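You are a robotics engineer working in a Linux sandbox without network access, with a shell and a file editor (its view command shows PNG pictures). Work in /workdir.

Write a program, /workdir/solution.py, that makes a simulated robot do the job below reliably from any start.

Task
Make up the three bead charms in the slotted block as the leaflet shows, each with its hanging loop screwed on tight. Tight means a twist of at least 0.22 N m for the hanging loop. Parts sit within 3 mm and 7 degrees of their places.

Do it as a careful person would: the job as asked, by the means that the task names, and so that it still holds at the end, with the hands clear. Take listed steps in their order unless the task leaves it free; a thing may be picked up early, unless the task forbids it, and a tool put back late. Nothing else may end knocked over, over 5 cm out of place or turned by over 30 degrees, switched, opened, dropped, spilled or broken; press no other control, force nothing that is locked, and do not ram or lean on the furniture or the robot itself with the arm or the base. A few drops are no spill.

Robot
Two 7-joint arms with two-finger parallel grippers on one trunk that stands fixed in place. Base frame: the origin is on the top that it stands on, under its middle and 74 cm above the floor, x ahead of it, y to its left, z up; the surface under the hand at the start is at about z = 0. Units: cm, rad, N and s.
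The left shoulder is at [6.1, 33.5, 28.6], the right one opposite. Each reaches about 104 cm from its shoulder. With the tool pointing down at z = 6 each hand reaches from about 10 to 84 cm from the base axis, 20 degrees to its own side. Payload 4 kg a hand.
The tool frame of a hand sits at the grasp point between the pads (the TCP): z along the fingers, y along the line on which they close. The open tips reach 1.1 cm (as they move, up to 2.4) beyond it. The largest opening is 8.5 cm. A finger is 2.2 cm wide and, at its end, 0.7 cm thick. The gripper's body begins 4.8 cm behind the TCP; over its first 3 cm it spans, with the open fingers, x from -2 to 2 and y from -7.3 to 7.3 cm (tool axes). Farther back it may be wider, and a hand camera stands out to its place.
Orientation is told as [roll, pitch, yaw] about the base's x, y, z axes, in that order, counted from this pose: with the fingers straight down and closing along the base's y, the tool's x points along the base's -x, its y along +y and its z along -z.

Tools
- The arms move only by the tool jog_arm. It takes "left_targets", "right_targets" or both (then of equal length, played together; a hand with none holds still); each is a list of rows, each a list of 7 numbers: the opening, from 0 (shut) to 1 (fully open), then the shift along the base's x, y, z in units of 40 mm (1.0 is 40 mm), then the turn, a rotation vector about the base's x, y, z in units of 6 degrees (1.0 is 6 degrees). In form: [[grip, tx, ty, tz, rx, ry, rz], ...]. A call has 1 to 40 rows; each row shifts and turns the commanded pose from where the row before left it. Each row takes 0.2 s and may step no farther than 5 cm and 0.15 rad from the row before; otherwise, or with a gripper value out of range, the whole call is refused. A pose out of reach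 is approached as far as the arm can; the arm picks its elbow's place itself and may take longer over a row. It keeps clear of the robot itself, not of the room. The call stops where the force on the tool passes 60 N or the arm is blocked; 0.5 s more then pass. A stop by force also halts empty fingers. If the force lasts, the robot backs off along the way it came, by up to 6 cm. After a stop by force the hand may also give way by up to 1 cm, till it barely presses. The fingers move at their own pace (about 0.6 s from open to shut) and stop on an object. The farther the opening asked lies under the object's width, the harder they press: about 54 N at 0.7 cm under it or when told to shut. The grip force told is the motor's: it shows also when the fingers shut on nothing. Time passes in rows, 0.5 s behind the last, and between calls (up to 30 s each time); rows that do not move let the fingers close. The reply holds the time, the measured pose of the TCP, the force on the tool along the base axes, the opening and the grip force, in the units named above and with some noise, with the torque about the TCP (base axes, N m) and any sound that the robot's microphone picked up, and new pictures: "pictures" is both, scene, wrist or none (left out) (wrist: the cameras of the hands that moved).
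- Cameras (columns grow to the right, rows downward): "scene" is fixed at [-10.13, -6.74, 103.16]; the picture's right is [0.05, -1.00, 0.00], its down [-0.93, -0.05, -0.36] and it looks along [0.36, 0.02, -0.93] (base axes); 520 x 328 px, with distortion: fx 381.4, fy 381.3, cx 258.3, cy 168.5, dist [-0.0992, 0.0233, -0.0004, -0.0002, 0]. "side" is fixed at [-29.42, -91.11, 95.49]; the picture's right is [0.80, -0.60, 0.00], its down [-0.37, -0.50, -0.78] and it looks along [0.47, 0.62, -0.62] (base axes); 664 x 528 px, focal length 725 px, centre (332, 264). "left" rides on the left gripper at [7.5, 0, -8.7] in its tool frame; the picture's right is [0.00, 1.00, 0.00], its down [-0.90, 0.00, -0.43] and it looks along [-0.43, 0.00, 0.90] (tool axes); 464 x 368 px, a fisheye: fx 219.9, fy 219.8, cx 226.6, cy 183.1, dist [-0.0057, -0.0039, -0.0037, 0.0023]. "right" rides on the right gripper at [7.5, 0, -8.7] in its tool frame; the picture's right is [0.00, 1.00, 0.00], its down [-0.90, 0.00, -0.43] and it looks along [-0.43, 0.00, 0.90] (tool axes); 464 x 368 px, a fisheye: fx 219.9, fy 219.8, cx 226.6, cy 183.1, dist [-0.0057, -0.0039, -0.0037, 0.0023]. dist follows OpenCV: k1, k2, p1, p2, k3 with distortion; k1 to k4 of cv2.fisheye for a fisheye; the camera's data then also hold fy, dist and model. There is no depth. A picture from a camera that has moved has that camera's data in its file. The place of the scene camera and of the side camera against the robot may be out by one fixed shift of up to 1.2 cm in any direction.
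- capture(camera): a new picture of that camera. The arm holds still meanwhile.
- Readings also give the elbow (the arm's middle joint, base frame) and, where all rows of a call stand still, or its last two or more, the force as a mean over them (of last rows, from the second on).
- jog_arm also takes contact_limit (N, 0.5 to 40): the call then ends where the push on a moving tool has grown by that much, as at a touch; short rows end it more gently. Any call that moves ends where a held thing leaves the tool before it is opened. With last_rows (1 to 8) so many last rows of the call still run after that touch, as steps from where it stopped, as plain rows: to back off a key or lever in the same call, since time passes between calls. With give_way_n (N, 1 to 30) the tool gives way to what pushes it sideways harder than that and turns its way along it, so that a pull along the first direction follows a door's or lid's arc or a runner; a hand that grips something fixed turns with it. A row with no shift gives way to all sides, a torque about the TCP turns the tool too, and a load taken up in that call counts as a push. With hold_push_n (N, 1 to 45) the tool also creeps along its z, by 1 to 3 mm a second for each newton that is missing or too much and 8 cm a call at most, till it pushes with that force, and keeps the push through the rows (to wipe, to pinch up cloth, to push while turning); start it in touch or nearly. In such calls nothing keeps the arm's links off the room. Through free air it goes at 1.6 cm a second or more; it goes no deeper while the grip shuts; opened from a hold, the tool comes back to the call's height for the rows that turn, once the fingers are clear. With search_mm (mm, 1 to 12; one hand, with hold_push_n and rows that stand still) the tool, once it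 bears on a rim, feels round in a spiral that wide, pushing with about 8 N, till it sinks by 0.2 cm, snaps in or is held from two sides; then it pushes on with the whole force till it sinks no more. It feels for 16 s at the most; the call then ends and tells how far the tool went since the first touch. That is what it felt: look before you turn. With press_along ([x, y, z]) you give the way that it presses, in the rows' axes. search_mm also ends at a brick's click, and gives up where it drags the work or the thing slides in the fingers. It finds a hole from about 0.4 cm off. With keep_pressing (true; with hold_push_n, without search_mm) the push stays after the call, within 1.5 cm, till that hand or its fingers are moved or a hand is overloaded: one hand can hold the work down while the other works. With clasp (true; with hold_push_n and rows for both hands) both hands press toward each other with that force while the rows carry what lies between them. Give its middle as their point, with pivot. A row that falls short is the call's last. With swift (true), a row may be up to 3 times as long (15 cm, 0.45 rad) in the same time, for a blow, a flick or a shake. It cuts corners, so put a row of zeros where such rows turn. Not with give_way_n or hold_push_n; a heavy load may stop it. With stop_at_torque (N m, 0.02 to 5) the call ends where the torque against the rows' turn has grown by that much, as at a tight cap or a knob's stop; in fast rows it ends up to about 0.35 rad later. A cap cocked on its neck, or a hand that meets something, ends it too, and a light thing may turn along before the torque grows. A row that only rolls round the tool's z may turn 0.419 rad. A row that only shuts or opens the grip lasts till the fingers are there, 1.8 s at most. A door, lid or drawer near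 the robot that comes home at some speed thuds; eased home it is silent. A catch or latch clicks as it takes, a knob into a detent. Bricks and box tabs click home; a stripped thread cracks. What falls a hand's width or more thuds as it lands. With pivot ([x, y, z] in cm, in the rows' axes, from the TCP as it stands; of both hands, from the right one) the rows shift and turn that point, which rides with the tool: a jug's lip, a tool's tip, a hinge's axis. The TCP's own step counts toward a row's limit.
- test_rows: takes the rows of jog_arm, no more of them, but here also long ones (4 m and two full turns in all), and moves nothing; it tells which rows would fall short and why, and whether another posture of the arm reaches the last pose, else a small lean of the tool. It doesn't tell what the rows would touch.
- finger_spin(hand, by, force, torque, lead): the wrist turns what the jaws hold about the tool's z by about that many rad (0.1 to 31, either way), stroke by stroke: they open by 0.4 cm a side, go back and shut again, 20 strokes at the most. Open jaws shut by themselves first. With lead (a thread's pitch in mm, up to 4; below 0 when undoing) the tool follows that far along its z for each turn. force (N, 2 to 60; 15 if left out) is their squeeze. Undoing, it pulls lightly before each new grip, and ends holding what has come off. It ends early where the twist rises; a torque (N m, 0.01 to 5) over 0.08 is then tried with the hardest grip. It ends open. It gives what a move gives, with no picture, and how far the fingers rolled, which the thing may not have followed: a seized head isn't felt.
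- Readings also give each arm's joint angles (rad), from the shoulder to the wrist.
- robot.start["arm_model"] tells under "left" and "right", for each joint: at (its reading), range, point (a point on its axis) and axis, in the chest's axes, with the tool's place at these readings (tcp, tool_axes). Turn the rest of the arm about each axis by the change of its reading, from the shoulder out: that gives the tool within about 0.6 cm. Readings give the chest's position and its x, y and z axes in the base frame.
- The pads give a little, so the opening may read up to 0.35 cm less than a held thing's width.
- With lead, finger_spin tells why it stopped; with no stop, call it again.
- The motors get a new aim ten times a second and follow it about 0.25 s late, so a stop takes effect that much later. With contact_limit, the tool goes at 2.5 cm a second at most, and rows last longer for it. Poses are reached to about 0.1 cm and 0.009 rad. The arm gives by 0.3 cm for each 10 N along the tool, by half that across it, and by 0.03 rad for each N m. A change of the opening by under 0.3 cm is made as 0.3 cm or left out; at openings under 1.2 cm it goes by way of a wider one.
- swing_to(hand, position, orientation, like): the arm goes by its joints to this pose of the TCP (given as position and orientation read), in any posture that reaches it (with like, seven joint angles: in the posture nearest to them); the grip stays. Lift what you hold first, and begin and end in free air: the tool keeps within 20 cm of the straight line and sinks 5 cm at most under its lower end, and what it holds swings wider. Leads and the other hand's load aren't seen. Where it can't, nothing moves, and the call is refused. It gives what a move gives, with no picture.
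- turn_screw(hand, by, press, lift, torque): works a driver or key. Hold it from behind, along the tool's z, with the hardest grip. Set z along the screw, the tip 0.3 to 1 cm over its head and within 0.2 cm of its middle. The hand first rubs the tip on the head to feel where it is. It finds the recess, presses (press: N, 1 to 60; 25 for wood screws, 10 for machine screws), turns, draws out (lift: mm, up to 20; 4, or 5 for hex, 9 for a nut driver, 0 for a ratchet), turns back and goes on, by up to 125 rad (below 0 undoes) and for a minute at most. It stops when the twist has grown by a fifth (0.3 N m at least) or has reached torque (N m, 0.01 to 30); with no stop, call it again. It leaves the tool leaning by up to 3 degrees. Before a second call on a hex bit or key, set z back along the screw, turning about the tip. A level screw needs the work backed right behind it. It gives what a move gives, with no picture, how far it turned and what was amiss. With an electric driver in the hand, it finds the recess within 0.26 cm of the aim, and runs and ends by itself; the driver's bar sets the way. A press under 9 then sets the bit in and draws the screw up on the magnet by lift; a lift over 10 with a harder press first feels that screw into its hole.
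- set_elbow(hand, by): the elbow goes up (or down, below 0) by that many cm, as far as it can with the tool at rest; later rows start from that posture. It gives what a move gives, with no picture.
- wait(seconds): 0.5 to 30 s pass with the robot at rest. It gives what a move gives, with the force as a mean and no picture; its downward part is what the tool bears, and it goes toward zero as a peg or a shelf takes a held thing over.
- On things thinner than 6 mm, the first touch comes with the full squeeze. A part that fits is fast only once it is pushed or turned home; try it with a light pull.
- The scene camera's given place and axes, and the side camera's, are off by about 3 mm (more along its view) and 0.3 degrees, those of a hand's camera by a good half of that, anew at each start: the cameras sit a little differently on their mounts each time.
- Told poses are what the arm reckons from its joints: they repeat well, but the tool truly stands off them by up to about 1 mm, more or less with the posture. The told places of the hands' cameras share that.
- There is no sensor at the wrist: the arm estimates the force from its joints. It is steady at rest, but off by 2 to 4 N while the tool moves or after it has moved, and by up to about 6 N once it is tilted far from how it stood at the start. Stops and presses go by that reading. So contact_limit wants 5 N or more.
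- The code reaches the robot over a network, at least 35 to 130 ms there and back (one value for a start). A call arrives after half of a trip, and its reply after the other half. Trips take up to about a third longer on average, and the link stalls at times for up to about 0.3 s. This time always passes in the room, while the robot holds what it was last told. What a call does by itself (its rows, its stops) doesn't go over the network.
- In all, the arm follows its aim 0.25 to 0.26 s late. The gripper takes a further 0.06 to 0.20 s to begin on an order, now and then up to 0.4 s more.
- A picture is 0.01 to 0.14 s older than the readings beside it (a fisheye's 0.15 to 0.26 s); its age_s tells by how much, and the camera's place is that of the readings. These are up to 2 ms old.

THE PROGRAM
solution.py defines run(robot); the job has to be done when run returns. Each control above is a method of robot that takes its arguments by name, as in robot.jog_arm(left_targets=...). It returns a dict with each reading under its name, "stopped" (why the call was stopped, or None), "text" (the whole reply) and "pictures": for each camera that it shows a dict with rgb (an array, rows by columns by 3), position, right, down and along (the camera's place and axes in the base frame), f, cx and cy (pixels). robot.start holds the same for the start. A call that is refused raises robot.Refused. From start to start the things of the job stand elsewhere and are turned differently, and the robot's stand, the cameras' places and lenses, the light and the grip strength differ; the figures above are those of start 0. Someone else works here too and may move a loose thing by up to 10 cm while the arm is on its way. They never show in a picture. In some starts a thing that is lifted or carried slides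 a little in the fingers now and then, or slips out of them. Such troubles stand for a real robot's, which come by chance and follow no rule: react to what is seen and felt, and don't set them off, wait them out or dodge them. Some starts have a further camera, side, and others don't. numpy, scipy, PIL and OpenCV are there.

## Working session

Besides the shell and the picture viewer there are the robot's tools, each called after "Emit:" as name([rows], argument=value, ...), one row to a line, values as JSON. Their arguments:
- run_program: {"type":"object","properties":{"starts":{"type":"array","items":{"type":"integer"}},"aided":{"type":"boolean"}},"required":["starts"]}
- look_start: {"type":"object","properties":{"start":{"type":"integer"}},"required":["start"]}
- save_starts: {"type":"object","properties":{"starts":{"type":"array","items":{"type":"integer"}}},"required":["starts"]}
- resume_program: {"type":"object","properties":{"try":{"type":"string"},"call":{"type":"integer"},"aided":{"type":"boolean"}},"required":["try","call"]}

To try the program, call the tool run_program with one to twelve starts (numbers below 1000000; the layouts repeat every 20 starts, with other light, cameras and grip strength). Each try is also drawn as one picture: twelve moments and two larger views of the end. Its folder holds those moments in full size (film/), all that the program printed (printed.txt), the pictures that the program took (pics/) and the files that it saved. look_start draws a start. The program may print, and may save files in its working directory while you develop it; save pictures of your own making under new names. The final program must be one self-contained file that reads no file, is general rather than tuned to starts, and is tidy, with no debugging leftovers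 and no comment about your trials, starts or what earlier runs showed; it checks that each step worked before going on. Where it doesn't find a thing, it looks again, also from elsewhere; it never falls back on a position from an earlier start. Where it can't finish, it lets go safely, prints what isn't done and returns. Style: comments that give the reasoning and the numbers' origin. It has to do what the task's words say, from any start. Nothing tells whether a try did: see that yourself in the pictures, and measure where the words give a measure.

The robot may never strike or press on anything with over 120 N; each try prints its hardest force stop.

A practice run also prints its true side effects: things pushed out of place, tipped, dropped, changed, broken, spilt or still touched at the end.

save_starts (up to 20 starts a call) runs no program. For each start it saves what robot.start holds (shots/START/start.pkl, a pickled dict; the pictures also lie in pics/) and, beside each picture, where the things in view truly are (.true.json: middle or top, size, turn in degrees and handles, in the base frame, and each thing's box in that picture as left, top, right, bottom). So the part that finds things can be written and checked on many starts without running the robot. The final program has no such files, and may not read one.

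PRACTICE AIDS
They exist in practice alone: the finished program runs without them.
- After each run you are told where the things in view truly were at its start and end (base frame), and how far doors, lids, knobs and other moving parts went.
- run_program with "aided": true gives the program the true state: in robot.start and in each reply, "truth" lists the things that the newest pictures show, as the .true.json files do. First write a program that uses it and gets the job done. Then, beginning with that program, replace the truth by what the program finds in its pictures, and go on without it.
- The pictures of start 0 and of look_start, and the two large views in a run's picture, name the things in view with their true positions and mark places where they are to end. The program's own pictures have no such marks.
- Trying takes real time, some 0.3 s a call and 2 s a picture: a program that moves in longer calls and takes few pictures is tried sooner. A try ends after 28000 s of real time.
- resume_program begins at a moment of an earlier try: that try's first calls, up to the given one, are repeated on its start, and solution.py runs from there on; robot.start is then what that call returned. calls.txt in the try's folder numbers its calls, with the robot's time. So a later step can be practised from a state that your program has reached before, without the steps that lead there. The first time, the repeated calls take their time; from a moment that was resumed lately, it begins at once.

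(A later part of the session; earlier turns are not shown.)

```bash
cd /workdir; cat src/65_fetch.py
```

```text
# ---------------------------------------------------------------- finding and fetching loose parts

Found = namedtuple('Found', 'arm pose ground')
# Where the pads are to meet a part, how far under that the fingers may go, and how wide it is there.
Hold = namedtuple('Hold', 'point drop width yaws to_turn', defaults=[False])
Grip = namedtuple('Grip', 'hold hand opening')


def pinch(point, drop, width, yaw, pitch, aside=0.0):
    """The hand's pose that has a point between its pads, `aside` from their middle, and no finger
    corner more than `drop` under it; and how far the pads then reach past the point."""
    axes, sine = tool_axes(yaw, pitch), np.sin(np.radians(pitch))
    depth = min(0.8, (drop - 1.1 * abs(sine) - aside * sine) / np.sqrt(1 - sine ** 2))
    return Pose(point - axes @ (aside, 0, finger_reach(width) - depth), axes), depth


def finger_room(ground, grip):
    """How far the open fingers come down from anything but the part."""
    across, tip = grip.opening / 2 + np.array([0, 0.5, 1.0]), finger_reach(grip.opening)
    fingers = box((-1.1, -0.4, 0.4, 1.1), np.r_[across, -across], (tip, tip - 1.2))
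    return ground.room(points_of(grip.hand, fingers)).min()


def either_way(yaw, play):
    """The yaws within `play` of a line."""
    return [yaw + half + off for half in (0, 180) for off in range(-play, play + 1, 5)]


def lying(axis):
    """A part that is tilted by over 70 degrees lies on its side."""
    return axis if abs(axis[2]) > 0.35 else turn(Z, heading(axis)) @ X


def tilt_of(name, axes):
    """How far a part is from standing upright. A bead may stand on either end."""
    tilt = angle_between(axes[:, 2], Z)
    return tilt if name == 'loop' else min(tilt, 180 - tilt)


class Fetcher(Bench):
    """Finds loose parts wherever they lie, and gets them into the hand the right way up."""
    PITCHES = range(-33, 34, 3)     # for picking up; the camera allows no more
    RESTS = range(-33, 58, 3)       # for putting down on bare table

    def __init__(self, robot):
        super().__init__(robot)
        self.rails = None       # the pose that the last bar was taken from
        self.hint = None        # where the wanted part was last put down or lost
        self.failed = []        # the hand's poses at grips that missed the wanted part
        self.swept = False      # whether it has been pushed clear since the last grip

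    def own_arm(self, name):
        return self.left if name in ('bar', 'loop') else self.right

    def arm_for(self, name, place):
        """The part's own arm, unless that would have to reach over to the other arm's base."""
        own = self.own_arm(name)
        return own if name == 'bar' or own.sign * place[1] > -12 else self.other(own)

    # ---- finding

    def is_loose_place(self, at, name=None):
        """Whether a part can lie at a place: not under the robot or on the leaflet. The white labels
        would pass for spacers, and the block's wood for a dark bead."""
        x, y, _ = points_of(inverse(self.block), at)
        if name == 'dark' and -3.5 < x < 2.5 and abs(y) < 10.5:
            return False
        return (at[0] > 8 and not (x > 10.5 and -46 < y < 6) and x < 36
                and all(apart((x, y), place) > 1.2 for place, _, _ in MARKS[:3]))

    def stations(self, name):
        """Places to look down at: where the part was last, its tray, and then the whole table."""
        # The outermost bar comes first: the hand slants most for slot 1, and to the leaflet's side.
        tray = self.block.at + {'bar': (1, 30, 0), 'loop': (-5, 26, 0)}.get(name, (-1, -25, 0))
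        first = [tray] if self.hint is None else [self.hint, tray]
        table = [self.block.at + (x, y, 0) for x in (-11, 2, 20) for y in range(-56, 57, 16)]
        return first + sorted(filter(self.is_loose_place, table), key=lambda place: apart(place, first[0]))

    def misses_at(self, place):
        return [pose for pose in self.failed if apart(between_pads(pose), place) < 2.0]

    def pass_over(self, place):
        """Counts a part that no grip reaches as missed three times, so that its like are looked for first."""
        self.failed += [level(*place)] * 3
        raise Setback('it lies out of reach')

    def find(self, name):
        """Looks over the table twice; the second time from nearer, and again at places where grips have missed."""
        for height, misses in ((24, 3), (18, 6)):
            for station in self.stations(name):
                wide = self.view_down(self.arm_for(name, station), station, height)
                if wide is None:
                    continue
                if name in ('bar', 'loop'):
                    guesses = spot_brass(wide, station, 14)[name == 'loop']
                else:
                    guesses = [level(*seen.at) for seen in spot_beads(wide, station, 14) if seen.name == name]
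                for guess in sorted(guesses, key=lambda guess: apart(guess.at, station)):
                    if self.is_loose_place(guess.at, name) and len(self.misses_at(guess.at)) < misses:
                        found = self.examine(name, wide, guess)
                        if found:
                            return found
        raise Trouble('it was not found')

    def examine(self, name, wide, guess):
        """Looks closely at what a wide view has shown. Returns None if it is not the wanted part."""
        arm = self.arm_for(name, guess.at)
        if name == 'bar':
            return self.examine_bar(arm, wide, guess)
        if name == 'loop':
            return self.examine_loop(arm, wide, guess)
        return self.examine_bead(arm, name, guess)

    def examine_bar(self, arm, wide, guess):
        view = self.view_aslant(arm, points_of(guess, (0, 0, 3)), wide.camera.at)
        if view is None:
            return None
        bar, quality, _ = fit_bar([wide, view], guess)
        # A stray bar has to wait till there is room for it on the rails.
        if quality < 0.7 or not (self.rails or is_on_rails(bar)):
            return None
        return Found(arm, bar, Ground(view, BAR_SHAPE, bar, self.block))

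    def examine_loop(self, arm, wide, guess):
        above = self.view_down(arm, guess.at, 15)
        aslant = above and self.view_aslant(arm, guess.at, above.camera.at)
        if aslant is None:
            return None
        loop, quality, _ = fit_loop([above, aslant], on_sight_line(wide, guess, 1.0))
        if quality < 0.75 or not -0.2 < loop.at[2] < 4:
            return None
        ground, axis = Ground(above, LOOP_SHAPE, loop, self.block), loop.axes[:, 2]
        return Found(arm, loop if axis[2] > 0.99 else pointing(loop.at, lying(axis)), ground)

    def examine_bead(self, arm, name, guess):
        bead, view = PARTS[name], self.view_down(arm, guess.at, 15)
        seen = [seen.at for seen in spot_beads(view, guess.at, 2.5) if seen.name == name] if view else []
        if not seen or not self.is_loose_place(seen[0], name):
            return None
        # From straight above it does not matter whether the bead is on the table or in its tray.
        rough = level(*seen[0][:2], 0.3 + bead.height / 2)
        middle, roundness = find_outline(view, rough, bead)
        if name == 'spacer' and roundness < 0.15:       # a label's corner or a light strip has gaps in its outline
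            return None
        doubt = 0.0
        if name == 'dark' and roundness < 0.1:
            # On wood a dark bead merges with its shadow: its colour places it, and its hole has to prove it.
            middle, doubt = rough.at, 0.35
        hole, contrast = find_hole(view, level(*middle[:2], 0.3 + bead.height), bead, 0.6)
        # A bead that is tilted by less than 20 degrees falls back on its flat end.
        upright = contrast > 0.3 + doubt / 2 and apart(hole, middle) < 0.13 + 0.06 * bead.height + doubt
        if upright:
            middle = hole if doubt else (hole + middle) / 2
        ground = Ground(view, [drum(bead.width / 2, 0, 0)], level(*middle[:2], rough.at[2]), self.block)
        if upright:
            return Found(arm, level(*middle), ground)
        middle = np.r_[middle[:2], ground.floor + 0.48 * bead.width]
        axis, likeness = self.hole_axis(arm, view, middle, bead)
        return Found(arm, pointing(middle, lying(axis)), ground) if likeness > 0.25 + 0.7 * doubt else None

    def hole_axis(self, arm, view, middle, bead):
        """Looks at a toppled bead from where its hole seems to be, and from other sides, till a view
        leaves no doubt. Returns the hole's direction, and how much like a mouth it has looked."""
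        axes, bearings = hole_directions(), list(range(0, 360, 45))
        scores = [mouths(view, middle, bead, axes)]
        while True:
            best = np.sum(np.power(scores, 4), axis=0).argmax()     # one good view counts for more than many poor ones
            likeness = max(score[best] for score in scores)
            if not bearings or likeness > (1.0 if bead is BIG else 0.7):
                return axes[best], likeness
            bearing = min(bearings, key=lambda bearing: abs(wrap(bearing - heading(axes[best]))))
            bearings.remove(bearing)
            view = self.view_from(arm, middle, turn(Z, bearing) @ (13, 0, 11))
            if view:
                scores.append(mouths(view, middle, bead, axes))

    def free_spot(self, arm, area):
        """The barest place within 6 cm of an area's middle."""
        view = self.view_down(arm, area, 19)
        if view is None:
            return area
        return min((area + y * Y for y in range(-6, 7, 2)),
                   key=lambda spot: unevenness(view, sheet(level(*spot), 3.5, 3.5, 6)) + 0.01 * apart(spot, area))

    # ---- gripping

    def grip_effort(self, found, grip):
        """The effort of a grip, which grows as the open fingers run short of room, and with grips
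        like it that have missed."""
        yaw, pitch, _ = tool_angles(grip.hand.axes)
        cramped = np.interp(finger_room(found.ground, grip), (-2, 0, 0.3), (1000, 30, 0))
        alike = sum(abs(wrap(tool_angles(miss.axes)[0] - yaw, 180)) < 25 for miss in self.misses_at(grip.hold.point))
        return self.effort(found.arm, grip.hand, grip.opening) + abs(pitch) + cramped + 100 * alike

    def grips(self, found, hold):
        """For each yaw the least tilted grips that will do, with their efforts. A tilt takes the wrist
        away from the shoulder, or the hand away from a charm. To stand a part up, the hand starts at
        -21 degrees, which leaves 12 of the 90 for the part to fall by itself."""
        at, width = partial(pinch, hold.point, hold.drop, hold.width), max(hold.width, LOOP.width)
        # The place of a toppled part is less well known, so the jaws open wider if they can.
        plays = (1.5, 0.7) if hold.to_turn else (0.9, 0.6)
        for yaw in hold.yaws:
            # A tilted hand holds near the pads' lower corner, unless it is to tilt the other way later.
            tilts = ((pitch, 0.0 if hold.to_turn and abs(pitch) < 25 else -0.5 * np.sign(pitch))
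                     for pitch in sorted(self.PITCHES, key=lambda pitch: abs(pitch + 21 * hold.to_turn)))
            tilts = (tilt for tilt in tilts if self.effort(found.arm, at(yaw, *tilt)[0], width + plays[1]) < np.inf)
            for (pitch, usual), play in itertools.product(itertools.islice(tilts, 3), plays):
                for aside in (usual, -0.65, 0.65):      # beside a rim, the pads' edge has to do
                    hand, depth = at(yaw, pitch, aside)
                    if depth > 0.15:
                        grip = Grip(hold, hand, width + play)
                        yield self.grip_effort(found, grip) + 25 * abs(aside - usual) + 15 * (play < plays[0]), grip

    def hover(self, arm, hand, opening):
        """Opens the jaws, and brings them over a grip."""
        arm.jaws(opening)
        over = shifted(hand, Z * max(1.5, LOOSE_TOP - tip_height(hand, opening)))
        self.travel(arm, over)
        arm.settle(over)

    def lift(self, arm, hand, part, narrowest, widest):
        """Shuts the jaws at a grip and lifts the part, if it is as wide as it should be."""
        opening = arm.asked
        arm.settle(hand)
        if not narrowest < arm.jaws(0) < widest:
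            self.failed.append(hand)
            arm.jaws(opening)
            raise Setback('the jaws did not get it')
        held = chain(inverse(arm.pose), part)
        arm.held = Pose(held.at - Y * held.at[1] * (np.linalg.norm(held.at) < 4), held.axes)     # the jaws centre it
        arm.rise(4)

    def choose_grip(self, found, name, part):
        """The easiest grip for a bead or loop at the pose `part`, or None if there is none."""
        size, floor, upright = PARTS[name], found.ground.floor, tilt_of(name, part.axes) < 1
        point, along = at_height(part, floor + 0.7).at, heading(part.axes[:, 2])
        holds = [Hold(point, point[2] - floor - 0.15, size.width, range(0, 360, 10), not upright)]
        if name == 'loop' and not upright:
            # Across the barrel, or from end to end where that is the only way to get it out.
            holds = [holds[0]._replace(yaws=either_way(along, 15)),
                     Hold(point + 0.7 * turn(Z, along) @ X, holds[0].drop, 2.7, either_way(along + 90, 10))]
        elif name == 'loop' and found.arm is self.left:
            # A loop is held by the faces of its ring, which the jaws turn square to them.
            ring = heading(part.axes[:, 0])
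            hold = Hold(part.at + RING_MIDDLE * Z, 0.5, RING_THICKNESS, either_way(ring, 30))
            grip = easiest((effort + 0.7 * abs(wrap(tool_angles(grip.hand.axes)[0] - ring, 180)), grip)
                           for effort, grip in self.grips(found, hold))
            if grip and finger_room(found.ground, grip) > -0.5:     # these fingers stay over a rim
                return grip

        def tilt_left(hand):
            return min(tilt_of(name, tool_axes(0, rest) @ hand.axes.T @ part.axes) for rest in self.RESTS)

        return easiest((effort + (0 if upright else 2 * tilt_left(grip.hand)), grip)
                       for hold in holds for effort, grip in self.grips(found, hold) if effort < np.inf)

    def fetch(self, name):
        """Gets a bead or loop into its own arm's hand, upright. One that lies on its side or
        awkwardly is put down on bare table first."""
        found, size = self.find(name), PARTS[name]
        arm, floor, upright = found.arm, found.ground.floor, tilt_of(name, found.pose.axes) < 1
        part = Pose(np.r_[found.pose.at[:2], floor + (size.height if upright else size.width) / 2], found.pose.axes)
        grip = self.choose_grip(found, name, part)
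        if not self.swept and (grip is None or (size is not BIG and finger_room(found.ground, grip) < -0.5)):
            self.sweep_clear(found, size)
            raise Setback('it has to be pushed clear first')
        self.swept = False
        if grip is None:
            self.pass_over(part.at)
        self.hover(arm, grip.hand, grip.opening)
        # The finger tips feel for the floor beside the part. If they meet something higher, that is
        # a rim, unless other grips have missed too: then the part may lie on it.
        arm.feel(shifted(grip.hand, -(tip_height(grip.hand, grip.opening) + 0.3) * Z), step=0.3)
        touched = tip_height(arm.pose, grip.opening) - floor
        higher = touched * Z * (touched < 0.6 or len(self.misses_at(part.at)) in (2, 5))
        if touched > grip.hold.point[2] + higher[2] - floor - 0.15:
            self.failed.append(grip.hand)
            raise Setback('something is in the way of the fingers')
        hand, width = at_height(shifted(grip.hand, higher), arm.pose.at[2] + 0.1), grip.hold.width
        if width == RING_THICKNESS:
            self.lift(arm, hand, level(*part.at + higher, tool_angles(hand.axes)[0]), 0.25, 0.6)
            return
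        self.lift(arm, hand, shifted(part, higher), (width if upright else size.height) - 0.35, width + 0.3)
        if not upright or name == 'loop' or arm is not self.right:
            raise Setback('it has to be put down upright and within reach')

    def sweep_clear(self, found, size):
        """Pushes a part to where it has more room, with the shut fingers just over whatever is behind it."""
        arm, ground, options = found.arm, found.ground, []
        for way in range(0, 360, 15):
            lane = level(*found.pose.at[:2], ground.floor + 0.2, way)
            rooms = np.minimum(ground.room(points_of(lane, np.outer([1, 2, 3], X))), 2.5)
            for yaw, pitch in itertools.product((way - 90, way + 90), self.PITCHES):
                hand, _ = pinch(points_of(lane, -(size.width / 2 + 1.0) * X), 0.0, 0.0, yaw, pitch)
                effort = max(self.effort(arm, shifted(hand, far * lane.axes[:, 0]), 0.0) for far in (0, 3))
                options.append((abs(pitch) + effort - 50 * rooms.sum(), (hand, 3 * lane.axes[:, 0])))
        self.swept, choice = True, easiest(options)
        if choice:
            hand, stroke = choice
            self.hover(arm, hand, 0.1)
            if not arm.feel(hand, limit=6, step=0.2):
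                arm.rise(0.2)
            arm.feel(shifted(arm.pose, stroke), limit=6)
            self.hint = found.pose.at + stroke

    def put_down(self, arm, name):
        """Puts the held bead or loop on bare table: upright if the hand can turn it so, or else lying the
        way that suits the next grip. Both arms reach the front of the block; beside the leaflet is far
        enough out for a hand to tilt all the way."""
        held, opening, (x, y, _) = arm.held, arm.opening + 1.0, self.block.at

        def options(spot):
            middle = spot + 0.7 * Z
            for pitch, yaw in itertools.product(self.RESTS, range(0, 360, 15)):
                axes = tool_axes(yaw, pitch)
                hand, part = Pose(middle - axes @ held.at, axes), axes @ held.axes
                tilt = tilt_of(name, part)
                # The wrist has to pass the shoulder's height on its way.
                effort = max(self.effort(arm, shifted(hand, z * Z), opening) for z in (0, 10)) + 4 * min(tilt, 16)
                if tilt > 16:       # from less than this a part falls back on its end
                    next_grip, _ = pinch(middle, 0.55, 0.0, heading(part[:, 2]) + 180, -21)
                    effort += 150 + abs(pitch) + min(self.effort(arm, next_grip, opening), 300)
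                yield effort, hand

        def least(area):
            return min(effort for effort, _ in options(area))

        area = np.array([max(15.0, x - 13), np.clip(y, -3, 3), 0])
        far = np.array([55.0, y + (22 if arm is self.left else -58), 0])
        if arm is self.own_arm(name) and least(area) > 40 and least(far) < least(area) - 20:
            area = far
        spot = self.free_spot(arm, area)
        hand = easiest(options(spot))
        if hand is None:
            raise Trouble('there is no room to put it down')
        self.travel(arm, shifted(hand, 4 * Z))
        self.let_go(arm, shifted(hand, -0.6 * Z), opening)
        self.hint = spot

    def let_go(self, arm, lowest, opening):
        """Lowers what is held till it rests, and leaves it there."""
        arm.feel(lowest, limit=6, step=0.2)
        arm.jaws(opening)
        arm.rise(4)

    # ---- bars

    def fetch_bar(self, grasp):
        """Takes a bar off the rails, with the hand at `grasp` in the bar's frame. A stray bar leaves
        no room for a slanting hand, so it is laid on the rails first."""
        found = self.find('bar')
        arm, bar = found.arm, pointing(np.r_[found.pose.at[:2], RAIL_Z], found.pose.axes[:, 2] * (1, 1, 0))
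        hand = chain(bar, grasp)
        # Half a cm of the hand's boxes is air here: with the jaws nearly shut its links are drawn in.
        if not (is_on_rails(found.pose) and arm.reaches(hand) and self.clearance(arm, hand, 1.6) > -0.5
                and len(self.misses_at(points_of(bar, (0, 0, 5)))) < 2):
            self.fetch_stray_bar(found)
            raise Setback('it has to be laid on the rails')
        arm.jaws(1.6)
        self.travel(arm, shifted(hand, 4 * Z))
        bar, quality, _ = fit_shape([arm.look()], BAR_SHAPE, bar, (0, 0, 4), (0, 0.5, 0.5, 5, 0, 0))
        if quality < 0.7:
            raise Setback('it is no longer there')
        hand = chain(bar, grasp)
        arm.settle(shifted(hand, 1.8 * Z))
        if not arm.feel(hand):
            self.failed.append(hand)
            raise Setback('something is in the way of the fingers')
        self.rails = bar
        self.lift(arm, hand, bar, 0.22, 0.55)

    def fetch_stray_bar(self, found):
        """Takes a bar by its paddle, flat or on edge, in a way that also lets the hand get to the rails."""
        arm, bar = found.arm, pointing(found.pose.at, found.pose.axes[:, 2])
        hold = Hold(points_of(bar, (0, 0, 1.2)), 0.55, 2.2, either_way(heading(bar.axes[:, 2]), 0))

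        def at_rails(grip):
            return self.effort(arm, chain(self.rails, chain(inverse(bar), grip.hand)), grip.opening)

        grip = self.rails and easiest((effort + at_rails(grip), grip) for effort, grip in self.grips(found, hold))
        if grip is None:
            self.pass_over(bar.at)
        self.hover(arm, grip.hand, grip.opening)
        arm.feel(grip.hand, step=0.2)
        self.lift(arm, at_height(grip.hand, arm.pose.at[2] + 0.08), bar, 0.3, 2.5)

    def put_back(self, arm, name):
        """Gets rid of a held part so that it can be fetched anew. Bars go back on the rails."""
        if name != 'bar':
            self.put_down(arm, name)
            return
        hand = chain(self.rails, inverse(arm.held))
        self.travel(arm, shifted(hand, 5 * Z))
        self.let_go(arm, hand, arm.opening + 1.0)
        self.hint = points_of(self.rails, (0, 0, 3))


def is_on_rails(bar):
    return all(abs(z - RAIL_Z) < 0.45 for z in points_of(bar, [(0, 0, 1), (0, 0, 8)])[:, 2])
```

```bash
cd /workdir; cat src/50_arm.py; cat src/00_head.py
```

```text
# ---------------------------------------------------------------- the arms

def hand_boxes(opening):
    """The hand as boxes in the tool's frame: fingers, inner and outer links, camera, body, wrist."""
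    half = opening / 2
    return np.array([((-1.1, -half - 1.5, -2.0), (1.1, half + 1.5, finger_reach(opening))),
                     ((-2.0, -half - 3.3, -4.8), (2.0, half + 3.3, -2.0)),
                     ((-2.0, -7.3, -7.8), (2.0, 7.3, -4.2)),
                     ((2.0, -2.8, -12.0), (10.0, 2.8, -6.8)),
                     ((-3.8, -3.8, -14.0), (3.8, 3.8, -7.8)),
                     ((-4.7, -4.7, -35.0), (4.7, 4.7, -14.0))])


def hand_corners(pose, opening):
    return np.array([points_of(pose, box(*limits.T)) for limits in hand_boxes(opening)])


def between_pads(pose):
    """Where a small part is that the hand holds."""
    return points_of(pose, (0, 0, 1.8))


def tip_height(pose, opening):
    """The height of the finger tips' lowest corner."""
    return points_of(pose, box((-1.1, 1.1), (0,), (finger_reach(opening),)))[:, 2].min()


class Arm:
    """One arm with its hand and camera. The lengths are those of robot.start['arm_model']."""
    UPPER, FORE, HAND = 42.1, 31.4, 31.0
    SPAN = (25.6, 68.0)         # from the shoulder to the wrist, between a folded and a nearly straight elbow

    def __init__(self, robot, side):
        self.robot, self.side = robot, side
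        self.sign = 1 if side == 'left' else -1
        self.senses = (-self.sign, 1, self.sign, 1, self.sign, 1, self.sign)    # the arms are mirror images
        self.shoulder = np.array([6.0, 33.0 * self.sign, 28.6])
        self.home = Pose(np.array([30.0, 46.0 * self.sign, 22.0]), tool_axes(180))
        self.held = None        # the pose in the hand of the part that it holds
        self.take(robot.start)
        self.asked = min(self.opening, 8.5)
        picture = robot.start['pictures'][side]
        axes = Rotation.from_matrix(np.array([picture[k] for k in ('right', 'down', 'along')]).T).as_matrix()
        self.mount = chain(inverse(self.pose), Pose(np.array(picture['position']), axes))
        self.white = np.ones(3)
        self.block = None       # as this arm measures it: each arm errs in its own way

    def take(self, reply):
        """Takes in the readings of a reply."""
        roll, pitch, yaw = np.degrees(reply[self.side + '_orientation'])
        self.pose = Pose(np.array(reply[self.side + '_position']), tool_axes(yaw, pitch, roll))
        self.joints = np.degrees(reply[self.side + '_joint angles'])
        self.opening = reply[self.side + '_opening']
        self.twist = reply[self.side + '_ft_torque'][2]
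        if self.held and self.opening < 0.18:       # half of the thinnest part
            self.held = None
            raise Slipped('it slipped out of the fingers')
        return reply

    def wrist(self, pose):
        return pose.at - self.HAND * pose.axes[:, 2] - self.shoulder

    def posture(self, pose):
        """The joint angles for a pose with the elbow straight up, where it is clear of the mast and the table."""
        wrist = self.wrist(pose)
        cosine = (wrist @ wrist - self.UPPER ** 2 - self.FORE ** 2) / (2 * self.UPPER * self.FORE)
        bend = np.arccos(np.clip(cosine, -1, 1))
        lean = angle_between(Z, wrist) - heading((self.UPPER + self.FORE * np.cos(bend), self.FORE * np.sin(bend)))
        forearm = turn(Z, heading(wrist)) @ turn(Y, lean + np.degrees(bend))
        roll, droop, twist = Rotation.from_matrix(forearm.T @ pose.axes @ turn(Z, 180)).as_euler('ZYZ', degrees=True)
        if abs(roll) > 135:
            roll, droop, twist = wrap(roll + 180), -droop, wrap(twist + 180)
        return np.array([heading(wrist), lean, 0, np.degrees(bend), roll, droop, twist]) * self.senses

    def pose_at(self, joints):
        """The hand's pose at these joint angles, to about 1 cm."""
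        bearing, lean, swivel, bend, roll, droop, twist = joints * self.senses
        upper = turn(Z, bearing) @ turn(Y, lean)
        fore = upper @ turn(Z, swivel) @ turn(Y, bend)
        axes = fore @ turn(Z, roll) @ turn(Y, droop) @ turn(Z, twist + 180)
        return Pose(self.shoulder + (self.UPPER * upper + self.FORE * fore + self.HAND * axes) @ Z, axes)

    def reaches(self, pose):
        return self.SPAN[0] <= np.linalg.norm(self.wrist(pose)) <= self.SPAN[1] and abs(self.posture(pose)[5]) < 110

    def easy_yaw(self, place):
        """The yaw at which an upright hand has its last joint in the middle: camera away from the shoulder."""
        return 180 + heading(place - self.shoulder)

    def drawn_in(self, pose):
        """An easy pose on the same bearing from the shoulder, where the hand can swing all round."""
        out = (pose.at - self.shoulder) * (1, 1, 0)
        return Pose(pose.at + out * (28 / np.linalg.norm(out) - 1), tool_axes(self.easy_yaw(pose.at)))

    def rows_through(self, poses, step):
        """Rows along straight lines from here through the poses, of `step` cm and 8 degrees at most."""
        rows, last = [], self.pose
        for pose in poses:
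            shift = pose.at - last.at
            rotation = Rotation.from_matrix(pose.axes @ last.axes.T).as_rotvec(degrees=True)
            count = int(max(1, np.ceil(np.linalg.norm(shift) / step), np.ceil(np.linalg.norm(rotation) / 8)))
            rows += [[*(shift / 4 / count), *(rotation / 6 / count)]] * count
            last = pose
        return rows

    def send(self, rows, **options):
        """Plays rows of shifts and turns, up to a stop."""
        for first in range(0, len(rows), 40):
            targets = [[float(self.asked / 8.5), *map(float, row)] for row in rows[first:first + 40]]
            reply = self.take(self.robot.jog_arm(**{self.side + '_targets': targets}, pictures='none', **options))
            if reply['stopped'] or 'out of reach' in reply['text']:
                break

    def off(self, pose):
        """How far the hand is from a pose, with a degree counting as 0.1 cm."""
        return max(np.linalg.norm(pose.at - self.pose.at), degrees_apart(pose, self.pose) / 10)

    def go(self, *poses, step=3.0):
        """Moves through free air."""
        if len(poses) > 1 or self.off(poses[0]) > 0.3:
            self.send(self.rows_through(poses, step))
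        if 0.6 < self.off(poses[-1]) < 3:
            self.send(self.rows_through(poses[-1:], 0.5), contact_limit=12)
        if self.off(poses[-1]) > 0.6:
            raise Setback(f'the {self.side} arm did not get to {poses[-1].at.round(1)}')

    def descend(self, pose):
        """Comes down through what should be free air, slowly enough to stop short if it is not."""
        if self.off(pose) > 0.3:
            self.send(self.rows_through([pose], 0.5), contact_limit=20)
        if self.off(pose) > 0.6:
            self.rise(2)
            raise Astray(f'something is in the way of the {self.side} hand')

    def settle(self, pose):
        """Moves through free air, and takes out the 0.1 cm by which a move falls short."""
        self.go(pose)
        for _ in range(3):
            if self.off(pose) > 0.03:
                self.send(self.rows_through([pose], 1.0))

    def feel(self, pose, limit=8.0, step=0.25):
        """Moves slowly to a pose. Returns False if something was met on the way."""
        for _ in range(2):      # the force is only estimated, so one stop may be a false one
            self.send(self.rows_through([pose], step), contact_limit=limit)
            if np.linalg.norm(pose.at - self.pose.at) < 0.15:
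                return True
            limit *= 0.7
        return False

    def rise(self, by):
        self.send(self.rows_through([shifted(self.pose, by * Z)], 1.5))

    def roll(self, degrees, pace, sink=0.0, **options):
        """Turns about the upright, `pace` degrees in a row. Returns how far the hand went round."""
        count, before = int(np.ceil(abs(degrees) / pace)), tool_angles(self.pose.axes)[0]
        self.send([[0, 0, -sink / 4 / count, 0, 0, degrees / 6 / count]] * count, **options)
        return degrees / 2 + wrap(tool_angles(self.pose.axes)[0] - before - degrees / 2)

    def jaws(self, opening):
        """Opens or shuts the jaws, and returns the opening at which they stand."""
        self.asked, self.held = opening, None
        self.send([[0] * 6])
        return self.opening

    def look(self):
        self.send([[0] * 6] * 2)        # a picture is up to 0.26 s old, so the hand has to have been at rest
        picture = self.robot.capture(camera=self.side)['pictures'][self.side]
        return View(picture, self.pose, self.opening, self.mount, self.white)

    def swing_joints(self, pose):
        joints = self.posture(pose)
        joints[6] = wrap(joints[6] - 20) + 20       # of the last joint's two ends, this one is easier to leave
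        return np.clip(joints, -160, 160)

    def swing(self, pose):
        """Crosses free air by the joints, and arrives with the elbow up. Along straight lines the elbow
        would drift, and in time wind the shoulder up to its end. Returns False if it finds no way."""
        try:
            self.take(self.robot.swing_to(hand=self.side, position=pose.at.tolist(),
                                          orientation=np.radians(tool_angles(pose.axes)[::-1]).tolist(),
                                          like=np.radians(self.swing_joints(pose)).tolist()))
        except self.robot.Refused:
            return False
        return True


"""Makes up three bead charms in the slotted block and screws their hanging loops on.

Lengths are in cm and angles in degrees unless a name says otherwise. Everything is found
with the two hand cameras. The left hand does the bars and the loops, the right hand the beads.
"""
import contextlib
import itertools
from collections import namedtuple
from functools import partial

import cv2
import numpy as np
from scipy.optimize import least_squares
from scipy.spatial.transform import Rotation

X, Y, Z = np.eye(3)

# ---------------------------------------------------------------- the kit, as measured

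# The block's frame lies on the table under the middle slot, with x away from the labels.
SLOT_Y = (6.5, 0.0, -6.5)           # slots 1, 2 and 3
BLOCK_SIZE, BLOCK_TOP = (5.0, 19.0), 2.6
SLOT_SIZE, SLOT_FLOOR = (0.55, 2.3), 0.8
LABEL_SIZE, LABEL_X, LABEL_Z = (1.6, 2.0), -3.8, 0.87
TRAY_FLOOR = 0.5
LOOSE_TOP = 3.6                     # finger tips at this height pass over the block and all loose parts

# A bar's frame lies in the end of its paddle, with z along the rod and y across the paddle.
BAR_LENGTH, COLLAR_TOP, ROD_RADIUS = 11.0, 3.0, 0.175
RAIL_Z = 2.2                        # height of a bar's axis on the tray's rails
ROD_TIP = SLOT_FLOOR + BAR_LENGTH

# A bead's frame lies in its middle and a loop's in the middle of its barrel, with z along the hole.
Part = namedtuple('Part', 'width height hole')
BIG, DARK, SPACER, LOOP = Part(2.7, 2.5, 0.7), Part(1.6, 1.4, 0.55), Part(2.2, 0.9, 0.55), Part(1.4, 1.2, 0.35)
# For each big bead: its range of hues, the saturation that sets it off from the bluish mat or the
# orange wood, and the least share of its outline that has this colour (the rest is flecks and eyelet).
COLOURS = {'orange': (10, 35, 0.66, 0.28), 'yellow': (39, 65, 0.48, 0.42), 'teal': (150, 198, 0.30, 0.13),
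           'blue': (203, 245, 0.33, 0.09), 'purple': (255, 305, 0.28, 0.16), 'pink': (315, 358, 0.24, 0.20)}
PARTS = {'dark': DARK, 'spacer': SPACER, 'loop': LOOP, **{colour: BIG for colour in COLOURS}}
RING_MIDDLE, RING_THICKNESS = 1.25, 0.4
THREAD_TURN, THREAD_LEAD = 6 * 360, 0.05    # from where a loop takes on the rod to where it is home; cm a turn
LOOP_HOME = 11.95                   # the height of its barrel's middle then
TIGHT = 0.22                        # N m

# The leaflet's steps 2 to 7, each for slots 1, 2 and 3.
STEPS = (('bar', 'bar', 'bar'), ('dark', 'dark', 'dark'), ('pink', 'yellow', 'teal'),
         ('spacer', 'spacer', 'spacer'), ('blue', 'purple', 'orange'), ('loop', 'loop', 'loop'))


class Setback(Exception):
    """A try that did not work; the step can be begun again."""


class Slipped(Setback):
    """What the hand held has left it."""


class Astray(Setback):
    """A part was not taken by its place, which may therefore not be where it was."""


class Trouble(Exception):
    """A step that cannot be done."""


# ---------------------------------------------------------------- geometry

Pose = namedtuple('Pose', 'at axes')    # a place, and the frame's axes as columns


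def turn(axis, degrees):
    return Rotation.from_rotvec(np.radians(degrees) * np.asarray(axis, float)).as_matrix()


def tool_axes(yaw, pitch=0.0, roll=0.0):
    """With a pitch below 0 the fingers point away from the camera's side."""
    return turn(Z, yaw) @ turn(Y, pitch) @ turn(X, roll) @ np.diag([-1.0, 1.0, -1.0])


def tool_angles(axes):
    return Rotation.from_matrix(axes @ np.diag([-1.0, 1.0, -1.0])).as_euler('ZYX', degrees=True)


def chain(outer, inner):
    return Pose(outer.at + outer.axes @ inner.at, outer.axes @ inner.axes)


def inverse(pose):
    return Pose(-pose.axes.T @ pose.at, pose.axes.T)


def shifted(pose, by):
    return Pose(pose.at + by, pose.axes)


def at_height(pose, z):
    """The pose, raised to z if it is lower."""
    return shifted(pose, Z * max(0.0, z - pose.at[2]))


def level(x, y, z, yaw=0.0):
    return Pose(np.array([x, y, z], float), turn(Z, yaw))


def pointing(at, axis):
    """A pose with its z along an axis and its y level."""
    return Pose(np.asarray(at, float), turn(Z, heading(axis)) @ turn(Y, angle_between(Z, axis)))


def between(a, b, share):
    rotation = Rotation.from_matrix(b.axes @ a.axes.T).as_rotvec()
    return Pose(a.at + share * (b.at - a.at), Rotation.from_rotvec(share * rotation).as_matrix() @ a.axes)


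def degrees_apart(a, b):
    return np.degrees(Rotation.from_matrix(a.axes @ b.axes.T).magnitude())


def points_of(pose, points):
    return pose.at + np.asarray(points, float) @ pose.axes.T


def heading(vector):
    return np.degrees(np.arctan2(vector[1], vector[0]))


def wrap(degrees, period=360.0):
    return (degrees + period / 2) % period - period / 2


def angle_between(a, b):
    return np.degrees(np.arctan2(np.linalg.norm(np.cross(a, b)), np.dot(a, b)))


def apart(a, b):
    """The level distance between two places."""
    return np.hypot(a[0] - b[0], a[1] - b[1])


def box(xs, ys, zs):
    return np.array([(x, y, z) for x in xs for y in ys for z in zs], float)


def drum(radius, low, high, sides=12):
    turns = np.linspace(0, 2 * np.pi, sides, endpoint=False)
    return np.array([(radius * np.cos(t), radius * np.sin(t), z) for t in turns for z in (low, high)])


def finger_reach(opening):
    """How far the finger tips stand out beyond the TCP: 2.4 when shut, 1.1 when fully open."""
    return 2.4 - 1.3 * (opening / 8.5) ** 2.4
```

```bash
cd /workdir; cat src/70_job.py; cat pd.py; cat t57.py; cat ex/stress.py; cat mk.sh; ls; ls tries 2>/dev/null | tail
```

```text
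# ---------------------------------------------------------------- the job

# Where to try for a hole that the rod's tip has missed: two rings round the first aim, and then
# as far as the slot lets a bar lean.
RINGS = [turn(Z, bearing + 90 * ring) @ X * 0.22 * ring for ring in (1, 2) for bearing in range(0, 360, 60)]
PATTERN = np.array([0 * X, *RINGS, 0.66 * X, -0.66 * X])


class Job(Fetcher):
    TRIES = 20      # for one part; setting a toppled one upright takes up to three

    # ---- bars

    def bar_grasp(self, slot):
        """The hand's pose in a bar's frame. The hand is 45 degrees off the rod, so that it leans as
        much one way over the lying bar as the other way over the standing one. For a slot near the
        shoulder it is also swung round the rod, which takes the wrist away from the shoulder."""
        for swing in range(0, 41, 2):
            # The lower finger must clear the tray's floor, so a swung hand holds the rod nearer its tips.
            room = RAIL_Z - TRAY_FLOOR - 0.3 - 1.5 * np.sin(np.radians(swing))
            depth = finger_reach(0) + 1.1 - room / np.cos(np.radians(swing)) / np.sqrt(0.5)
            axes = tool_axes(swing, -45)
            grasp = Pose(5.0 * Z - depth * axes[:, 2], axes)
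            if self.left.reaches(chain(self.seat(self.left, slot), grasp)):
                return grasp
        raise Trouble('its slot is out of reach')

    def stand_bar(self, slot, name):
        arm, seat, depth = self.left, self.seat(self.left, slot), BLOCK_TOP - SLOT_FLOOR
        self.fetch_bar(self.bar_grasp(slot))
        hand = chain(seat, inverse(arm.held))
        with self.falling_into(arm, seat):
            self.travel(arm, shifted(hand, (depth + 2) * Z))
            self.check_hold(arm, name)
            # The paddle's tapered end finds the slot's length by itself, but its width only from 0.1 cm off.
            offsets = np.outer([0, -1, 1, -2, 2, -3, 3], 0.15 * seat.axes[:, 0])
            if not self.probe(arm, shifted(hand, depth * Z), offsets):
                raise Astray('it did not go into the slot')
            arm.feel(Pose(np.r_[arm.pose.at[:2], hand.at[2] + 0.05], hand.axes), step=0.12)
            if apart(arm.pose.at, hand.at) > 0.08:      # a bar stays as askew as it is left
                arm.feel(Pose(np.r_[hand.at[:2], arm.pose.at[2]], hand.axes), step=0.1)
        arm.jaws(2.0)
        arm.go(shifted(arm.pose, -4 * arm.pose.axes[:, 2]))
        if find_rod(arm.look(), seat, self.stack_top(slot) + 0.3) is None:
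            raise Astray('it does not stand in the slot')
        self.charms[slot].append(name)

    def probe(self, arm, over, offsets):
        """Feels for a hole at one offset after another. Returns whether the held part has sunk in at one."""
        for offset in offsets:
            arm.settle(shifted(over, offset + Z * min(0.9, arm.pose.at[2] + 0.4 - over.at[2])))
            if arm.feel(shifted(over, offset - 1.2 * Z), limit=6, step=0.14):
                return True
        return False

    @contextlib.contextmanager
    def falling_into(self, arm, seat):
        """A part that slips out right over its place may well land in it: the step's own check will tell."""
        try:
            yield
        except Slipped:
            if apart(between_pads(arm.pose), seat.at) > 2.5:
                raise

    def check_hold(self, arm, name):
        """Looks whether a bar or bead still sits in the fingers as it was taken. Returns the view."""
        view, pose = arm.look(), chain(arm.pose, arm.held)
        if name == 'bar':
            fitted, quality, _ = fit_shape([view], BAR_SHAPE, pose, (0, 0, 5), (0.2, 0.2, 0.5, 0, 4, 0))
            seen, expected, good = fitted.at, pose.at, quality > 0.6
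        else:
            top = chain(pose, level(0, 0, PARTS[name].height / 2))
            seen, contrast = find_hole(view, top, PARTS[name], 0.7)
            expected, good = top.at, contrast > 0.25
        sight = expected - view.camera.at       # one view tells little along this line
        if not good or np.linalg.norm(np.cross(seen - expected, sight)) > 0.3 * np.linalg.norm(sight):
            raise Setback('it has slid in the fingers')
        return view

    # ---- beads and loops

    def over_rod(self, arm, slot, name, low, yaws):
        """The hand's pose that has the held part's underside at the rod's tip, turned so that the
        hand can take it down to height `low` past the other charms."""
        seat, options = self.seat(arm, slot), []
        for yaw in yaws:
            hand = chain(level(*seat.at[:2], ROD_TIP + PARTS[name].height / 2, yaw), inverse(arm.held))
            way = (shifted(hand, z * Z) for z in (low - ROD_TIP, 0, 2))
            options.append((max(self.effort(arm, pose, arm.opening + 1, slot) for pose in way), hand))
        hand = easiest(options)
        if hand is None:
            raise Setback('as it is held, the hand cannot get it to the rod')
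        return hand

    def thread_bead(self, slot, name):
        arm, bead, seat = self.right, PARTS[name], self.seat(self.right, slot)
        self.fetch(name)
        over = self.over_rod(arm, slot, name, self.stack_top(slot), range(0, 360, 10))
        # The lowest beads slide the last bit by themselves: the gripper's body, 4.8 cm behind the TCP, is over the rod.
        down = at_height(shifted(over, (self.stack_top(slot) + 0.1 - ROD_TIP) * Z), ROD_TIP - 4.6)
        # From a little beyond the rod, the camera sees the bead's place past the hand.
        beyond = shifted(over, 2 * Z - 2.5 * over.axes[:, 0] * (1, 1, 0))
        self.travel(arm, beyond)
        before = self.check_hold(arm, name)
        lean = find_rod(before, seat, self.stack_top(slot) + 0.3)
        if lean is None:
            raise Astray('the rod is not to be seen')
        with self.falling_into(arm, seat):
            if not self.probe(arm, over, lean + PATTERN):
                raise Astray('the rod did not go into its hole')
            arm.feel(down, step=0.4)
        arm.jaws(bead.width + 0.9)
        arm.go(shifted(over, 2 * Z), beyond)
        place = np.r_[seat.at[:2], self.stack_top(slot) + bead.height / 2]
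        # A bead where there was bare rod changes the colours by about 0.2, a shifted shadow by half that.
        if change(before, arm.look(), place, 0.35 * bead.width) < 0.14:
            raise Astray('it is not on the rod')
        self.charms[slot].append(name)

    def add_loop(self, slot, name):
        arm, seat = self.left, self.seat(self.left, slot)
        self.fetch(name)
        ring = heading(seat.axes[:, 1])     # in the paddle's plane, as the leaflet shows; the thread has whole turns
        over = self.over_rod(arm, slot, name, ROD_TIP - 0.5, (ring, ring + 180))
        with self.falling_into(arm, seat):
            self.travel(arm, shifted(over, 1.5 * Z))
            for offset in PATTERN:
                arm.settle(shifted(over, offset + Z * min(0.9, arm.pose.at[2] - over.at[2])))
                arm.feel(shifted(over, offset - 1.2 * Z), limit=6, step=0.1)
                # The loop has taken if a light pull brings the charm along; the slot is three times as deep.
                rest, before = arm.pose, arm.look()
                arm.rise(0.6)
                if has_risen(before, arm.look(), np.r_[seat.at[:2], self.stack_top(slot) - BIG.height / 2]):
                    break
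            else:
                raise Astray('it did not take on the rod')
            arm.feel(Pose(np.r_[over.at[:2], rest.at[2]], rest.axes), limit=6, step=0.15)
        arm.jaws(2.6)
        self.screw_loop(slot, ring)
        self.leave_upright(slot, ring)
        self.charms[slot].append(name)

    def screw_loop(self, slot, ring):
        """Turns the loop home by its ring, half a turn to a grip. The hand only rolls: faster rolls,
        or shifts while it holds on, would swing the elbow and lean the bar."""
        arm = self.left
        place = np.r_[self.seat(arm, slot).at[:2], ROD_TIP + 3.6]       # the finger tips are 0.2 cm over the barrel
        easy = arm.easy_yaw(place)
        yaw, turned = easy + 10 + wrap(ring - easy - 10, 180), 0.0
        arm.rise(3)
        arm.go(Pose(place + 3 * Z, tool_axes(easy + wrap(tool_angles(arm.pose.axes)[0] - easy) / 2)),
               Pose(place + 3 * Z, tool_axes(yaw)))
        arm.settle(Pose(place, tool_axes(yaw)))
        while turned < THREAD_TURN + 200:
            shut, slack, twists = arm.jaws(0), arm.twist, [0.0]
            if shut < 0.25:
                raise Astray('it is not on the rod')
            if shut > 0.7:
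                raise Trouble('its ring cannot be gripped')
            while yaw > easy - 77:
                # The last 30 degrees go in steps of 3, so that the twist stays far from stripping the thread.
                rolled = arm.roll(-max(3, min(yaw - easy + 80, THREAD_TURN - 30 - turned)), 10, stop_at_torque=0.6)
                yaw, turned = yaw + rolled, turned - rolled
                # One reading of the twist is good to 0.1 N m only. At about 0.45 N m, twice what is
                # asked, the ring begins to prise the jaws apart; that and the readings have to agree.
                twists.append(arm.twist - slack)
                prised = arm.opening - shut
                if (prised > 0.08 and max(twists[-3:]) > TIGHT + 0.08) or min(twists[-2:]) > TIGHT + 0.35:
                    if turned < THREAD_TURN - 180:
                        raise Trouble('it has seized before it is home')
                    return
                if prised > 0.25:
                    raise Trouble('its ring slips in the jaws')
            arm.jaws(2.6)
            yaw += arm.roll(180, 12, sink=THREAD_LEAD / 2)
        raise Trouble('it does not come tight')

    def leave_upright(self, slot, ring):
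        """Lets go of a finished charm. It may fall aside in its slot's play; shutting the jaws on
        its ring then brings it back."""
        arm = self.left
        arm.roll(9, 9, sink=0.1)        # undoes the wind-up in the pads, and sets the paddle down
        rest, loop = arm.pose, level(*self.seat(arm, slot).at[:2], LOOP_HOME, ring)
        for _ in range(3):
            arm.jaws(2.6)
            arm.rise(3)
            seen, quality, _ = fit_shape([arm.look()], LOOP_SHAPE, loop, (0, 0, 0), (0, 0.5, 0, 0, 0, 0))
            if quality < 0.3 or apart(seen.at, loop.at) < 0.25:
                return
            arm.go(rest, step=1.0)
            arm.jaws(0)
        arm.jaws(2.6)
        arm.rise(3)

    # ---- the whole

    def add_part(self, slot, name):
        """Does one step of one charm, beginning again after each setback."""
        step = {'bar': self.stand_bar, 'loop': self.add_loop}.get(name, self.thread_bead)
        self.hint, self.failed, setback = None, [], None
        for _ in range(self.TRIES):
            try:
                if isinstance(setback, Astray):
                    self.follow_block()
                return step(slot, name)
            except (Setback, self.robot.Refused) as failure:
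                setback = failure
                print(f'Charm {slot + 1}, {name}: {setback}.')
            finally:
                self.clear_hands(name)
        raise Trouble(setback)

    def clear_hands(self, name):
        """Leaves both hands empty, open and over the loose parts, whatever they were in the middle of."""
        for arm in (self.left, self.right):
            for _ in range(3):
                try:
                    if arm.held:
                        self.put_back(arm, name)
                    if arm.asked == 0:
                        self.hint = between_pads(arm.pose)
                        arm.jaws(arm.opening + 2)
                    if tip_height(arm.pose, arm.opening) < LOOSE_TOP:
                        arm.rise(LOOSE_TOP)
                    break
                except (Setback, self.robot.Refused):
                    continue

    def run(self):
        """Returns what has been left undone."""
        undone = {}
        try:
            self.make_ready()
            self.find_block()
        except (Setback, Trouble, self.robot.Refused) as trouble:
            return [f'all three charms, as {trouble}']
        for done, step in enumerate(STEPS):
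            for slot, name in enumerate(step):
                if len(self.charms[slot]) == done:
                    try:
                        self.add_part(slot, name)
                    except Trouble as trouble:
                        undone[slot] = f'charm {slot + 1} from its part {done + 1} ({name}) on, as {trouble}'
        for arm in (self.left, self.right):
            with contextlib.suppress(Setback, self.robot.Refused):
                self.park(arm)
        return list(undone.values())


def run(robot):
    undone = Job(robot).run()
    for what in undone:
        print(f'Not done: {what}.')
    if not undone:
        print('All three charms are made up, with their loops screwed on tight.')
# best residual tilt at the put-down, for a part that lay on its side and was picked at -21
from lay import *
j=Job(Fake(0))
for bx in (27.7,37.7):
  for by in (-9,1,11):
    j.block=j.left.block=j.right.block=level(bx,by,0); j.charms=[['bar','dark','pink','spacer','blue']]*3; out=[]
    for arm,areas in ((j.left,((53,22),(56,22),(53,12),(50,50))),(j.right,((53,-58),(56,-58),(50,-64)))):
      for x,y in areas:
        hand,_=pinch(np.array([0,0,0.7]),0.55,1.4,0,-21); held=chain(inverse(hand),pointing((0,0,0.7),-X)); best=[]
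        if min(tilt_of('loop',tool_axes(0,p)@held.axes) for p in j.RESTS)>50: held=chain(inverse(hand),pointing((0,0,0.7),X))
        for pitch in j.RESTS:
            tilt=tilt_of('loop',tool_axes(0,pitch)@held.axes)
            if tilt>30: continue
            for yaw in range(0,360,15):
                axes=tool_axes(yaw,pitch); h=Pose(np.array([x,by+y,0.7])-axes@held.at,axes)
                e=max(j.effort(arm,shifted(h,z*Z),2.4) for z in (0,10))
                best.append((4*tilt+100*(tilt>16)+e,round(tilt),yaw,round(e) if e<1e9 else -1))
        out.append(min(best)[1:])
    print(bx,by,*out)
from lay import *
import time
j=Job(Fake(0))
for bx,by in ((27.7,-9),(27.7,11),(37.7,1)):
    j.block=j.left.block=j.right.block=level(bx,by,0); j.charms=[['bar','dark','pink','spacer','blue']]*3
    j.free_spot=lambda arm,area: area; j.travel=lambda *a: None
    for pitch,ax in ((-21,-X),(-21,X),(0,X),(0,-X),(0,Y),(21,X)):
        arm=j.left
        def lg(arm,hand,o): 
            p=chain(hand,arm.held); print(bx,by,pitch,ax,'->',hand.at.round(),tool_angles(hand.axes).round(),'tilt',round(tilt_of('loop',p.axes)),'head',round(heading(p.axes[:,2])),round(time.time()-t,1))
        j.let_go=lg
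        hand,_=pinch(np.array([0,0,0.7]),0.55,1.4,0,pitch); arm.held=chain(inverse(hand),pointing((0,0,0.7),ax)); arm.opening=1.3; t=time.time()
        j.put_down(arm,'loop')
LIMIT[0]=3000
def _noscrew(self,slot,ring): self.left.rise(3)
Job.screw_loop=_noscrew; Job.leave_upright=lambda *a: None
_travel=Job.travel; _add=Job.add_part; _jrun=Job.run; OUT=[]
def _stress_travel(self,arm,pose):
    if arm.held and self.todo and 'put_down' not in where(4) and 'lay_bar' not in where(4):
        share,z,tilt=self.todo.pop(); p=arm.pose.at+share*(pose.at-arm.pose.at); p[2]=max(z,arm.pose.at[2])
        axes=turn(turn(Z,self.rng.uniform(0,360))@X,tilt)@(between(arm.pose,pose,share).axes if share else arm.pose.axes)
        for k in (1,0.5,0):
            q=between(Pose(p,arm.pose.axes if not share else between(arm.pose,pose,share).axes),Pose(p,axes),k)
            if self.effort(arm,q,4)<40: break
        (self.cross if share else lambda a,q: a.go(q))(arm,q)
        note('DROP',STEP[0],p,tilt*k); arm.asked=arm.opening+1.5; arm.held=None; arm.send([[0]*6]); arm.asked=0; arm.send([[0]*6]*3)
        raise Slipped('on purpose')
    return _travel(self,arm,pose)
def _stress_add(self,slot,name):
    self.todo=[[(0,9,20),(0,20,25),(0.4,20,25),(0.7,20,25)][self.rng.integers(4)]] if self.rng.random()<(0.5 if name=='loop' else 0.3) else []
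    t=NOW[0]; n=len(EVENTS); was=bool(self.todo)
    try: _add(self,slot,name); ok=''
    except Trouble: ok='FAIL'; raise
    finally:
        if was or len(EVENTS)>n: OUT.append(f'{name}{slot+1}:{len(EVENTS)-n}/{NOW[0]-t:.0f}s{locals().get("ok","X")}')
def _stress_run(self):
    self.todo=[]; self.rng=np.random.default_rng(int(abs(self.robot.start['left_position'][0])*100)+SEED)
    try: return _jrun(self)
    finally: print(*OUT); EVENTS[:]=[e for e in EVENTS if 'leant' in e or 'force' in e or 'refused' in e]
SEED=0
Job.travel=_stress_travel; Job.add_part=_stress_add; Job.run=_stress_run
#!/bin/sh
# usage: mk.sh [final | extra files...]
cd /workdir
if [ "$1" = final ]; then cat src/[0-8]*.py > solution.py; else cat src/[0-9]*.py "$@" > solution.py; fi
python3 -m py_compile solution.py
__pycache__
axes.pkl
axes.py
b2.sh
base.py
brief.sh
c1.py
cal013.pkl
col.pkl
dev.py
e1.py
e2.py
e3.py
e4.py
e5.py
e6.py
e7.py
e8.py
e9.py
ed.py
edges.pkl
ends.py
ex
gr.py
gt.py
kin.py
lay.py
lib.py
mk.sh
mkres.py
newaxis.py
pd.py
pics
rolls.py
runs
shots
sol_032.py
sol_033.py
solution.py
src
src_030
src_031
src_032
src_old
start0
t.py
t1.py
t10.py
t11.py
t12.py
t13.py
t14.py
t15.py
t16.py
t17.py
t18.py
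t19.py
t2.py
t20.py
t21.py
t22.py
t23.py
t24.py
t25.py
t26.py
t27.py
t28.py
t29.py
t3.py
t30.py
t31.py
t32.py
t33.py
t34.py
t35.py
t36.py
t37.py
t38.py
t39.py
t4.py
t40.py
t41.py
t42.py
t43.py
t44.py
t45.py
t46.py
t47.py
t48.py
t49.py
t5.py
t50.py
t51.out
t51.py
t52.py
t53.py
t54.py
t55.py
t56.py
t57.py
t58.py
t59.py
t6.py
t60.py
t61.py
t62.py
t63.py
t7.py
t8.py
t9.py
v
x1.py
x2.py
x3.py
x4.py
```

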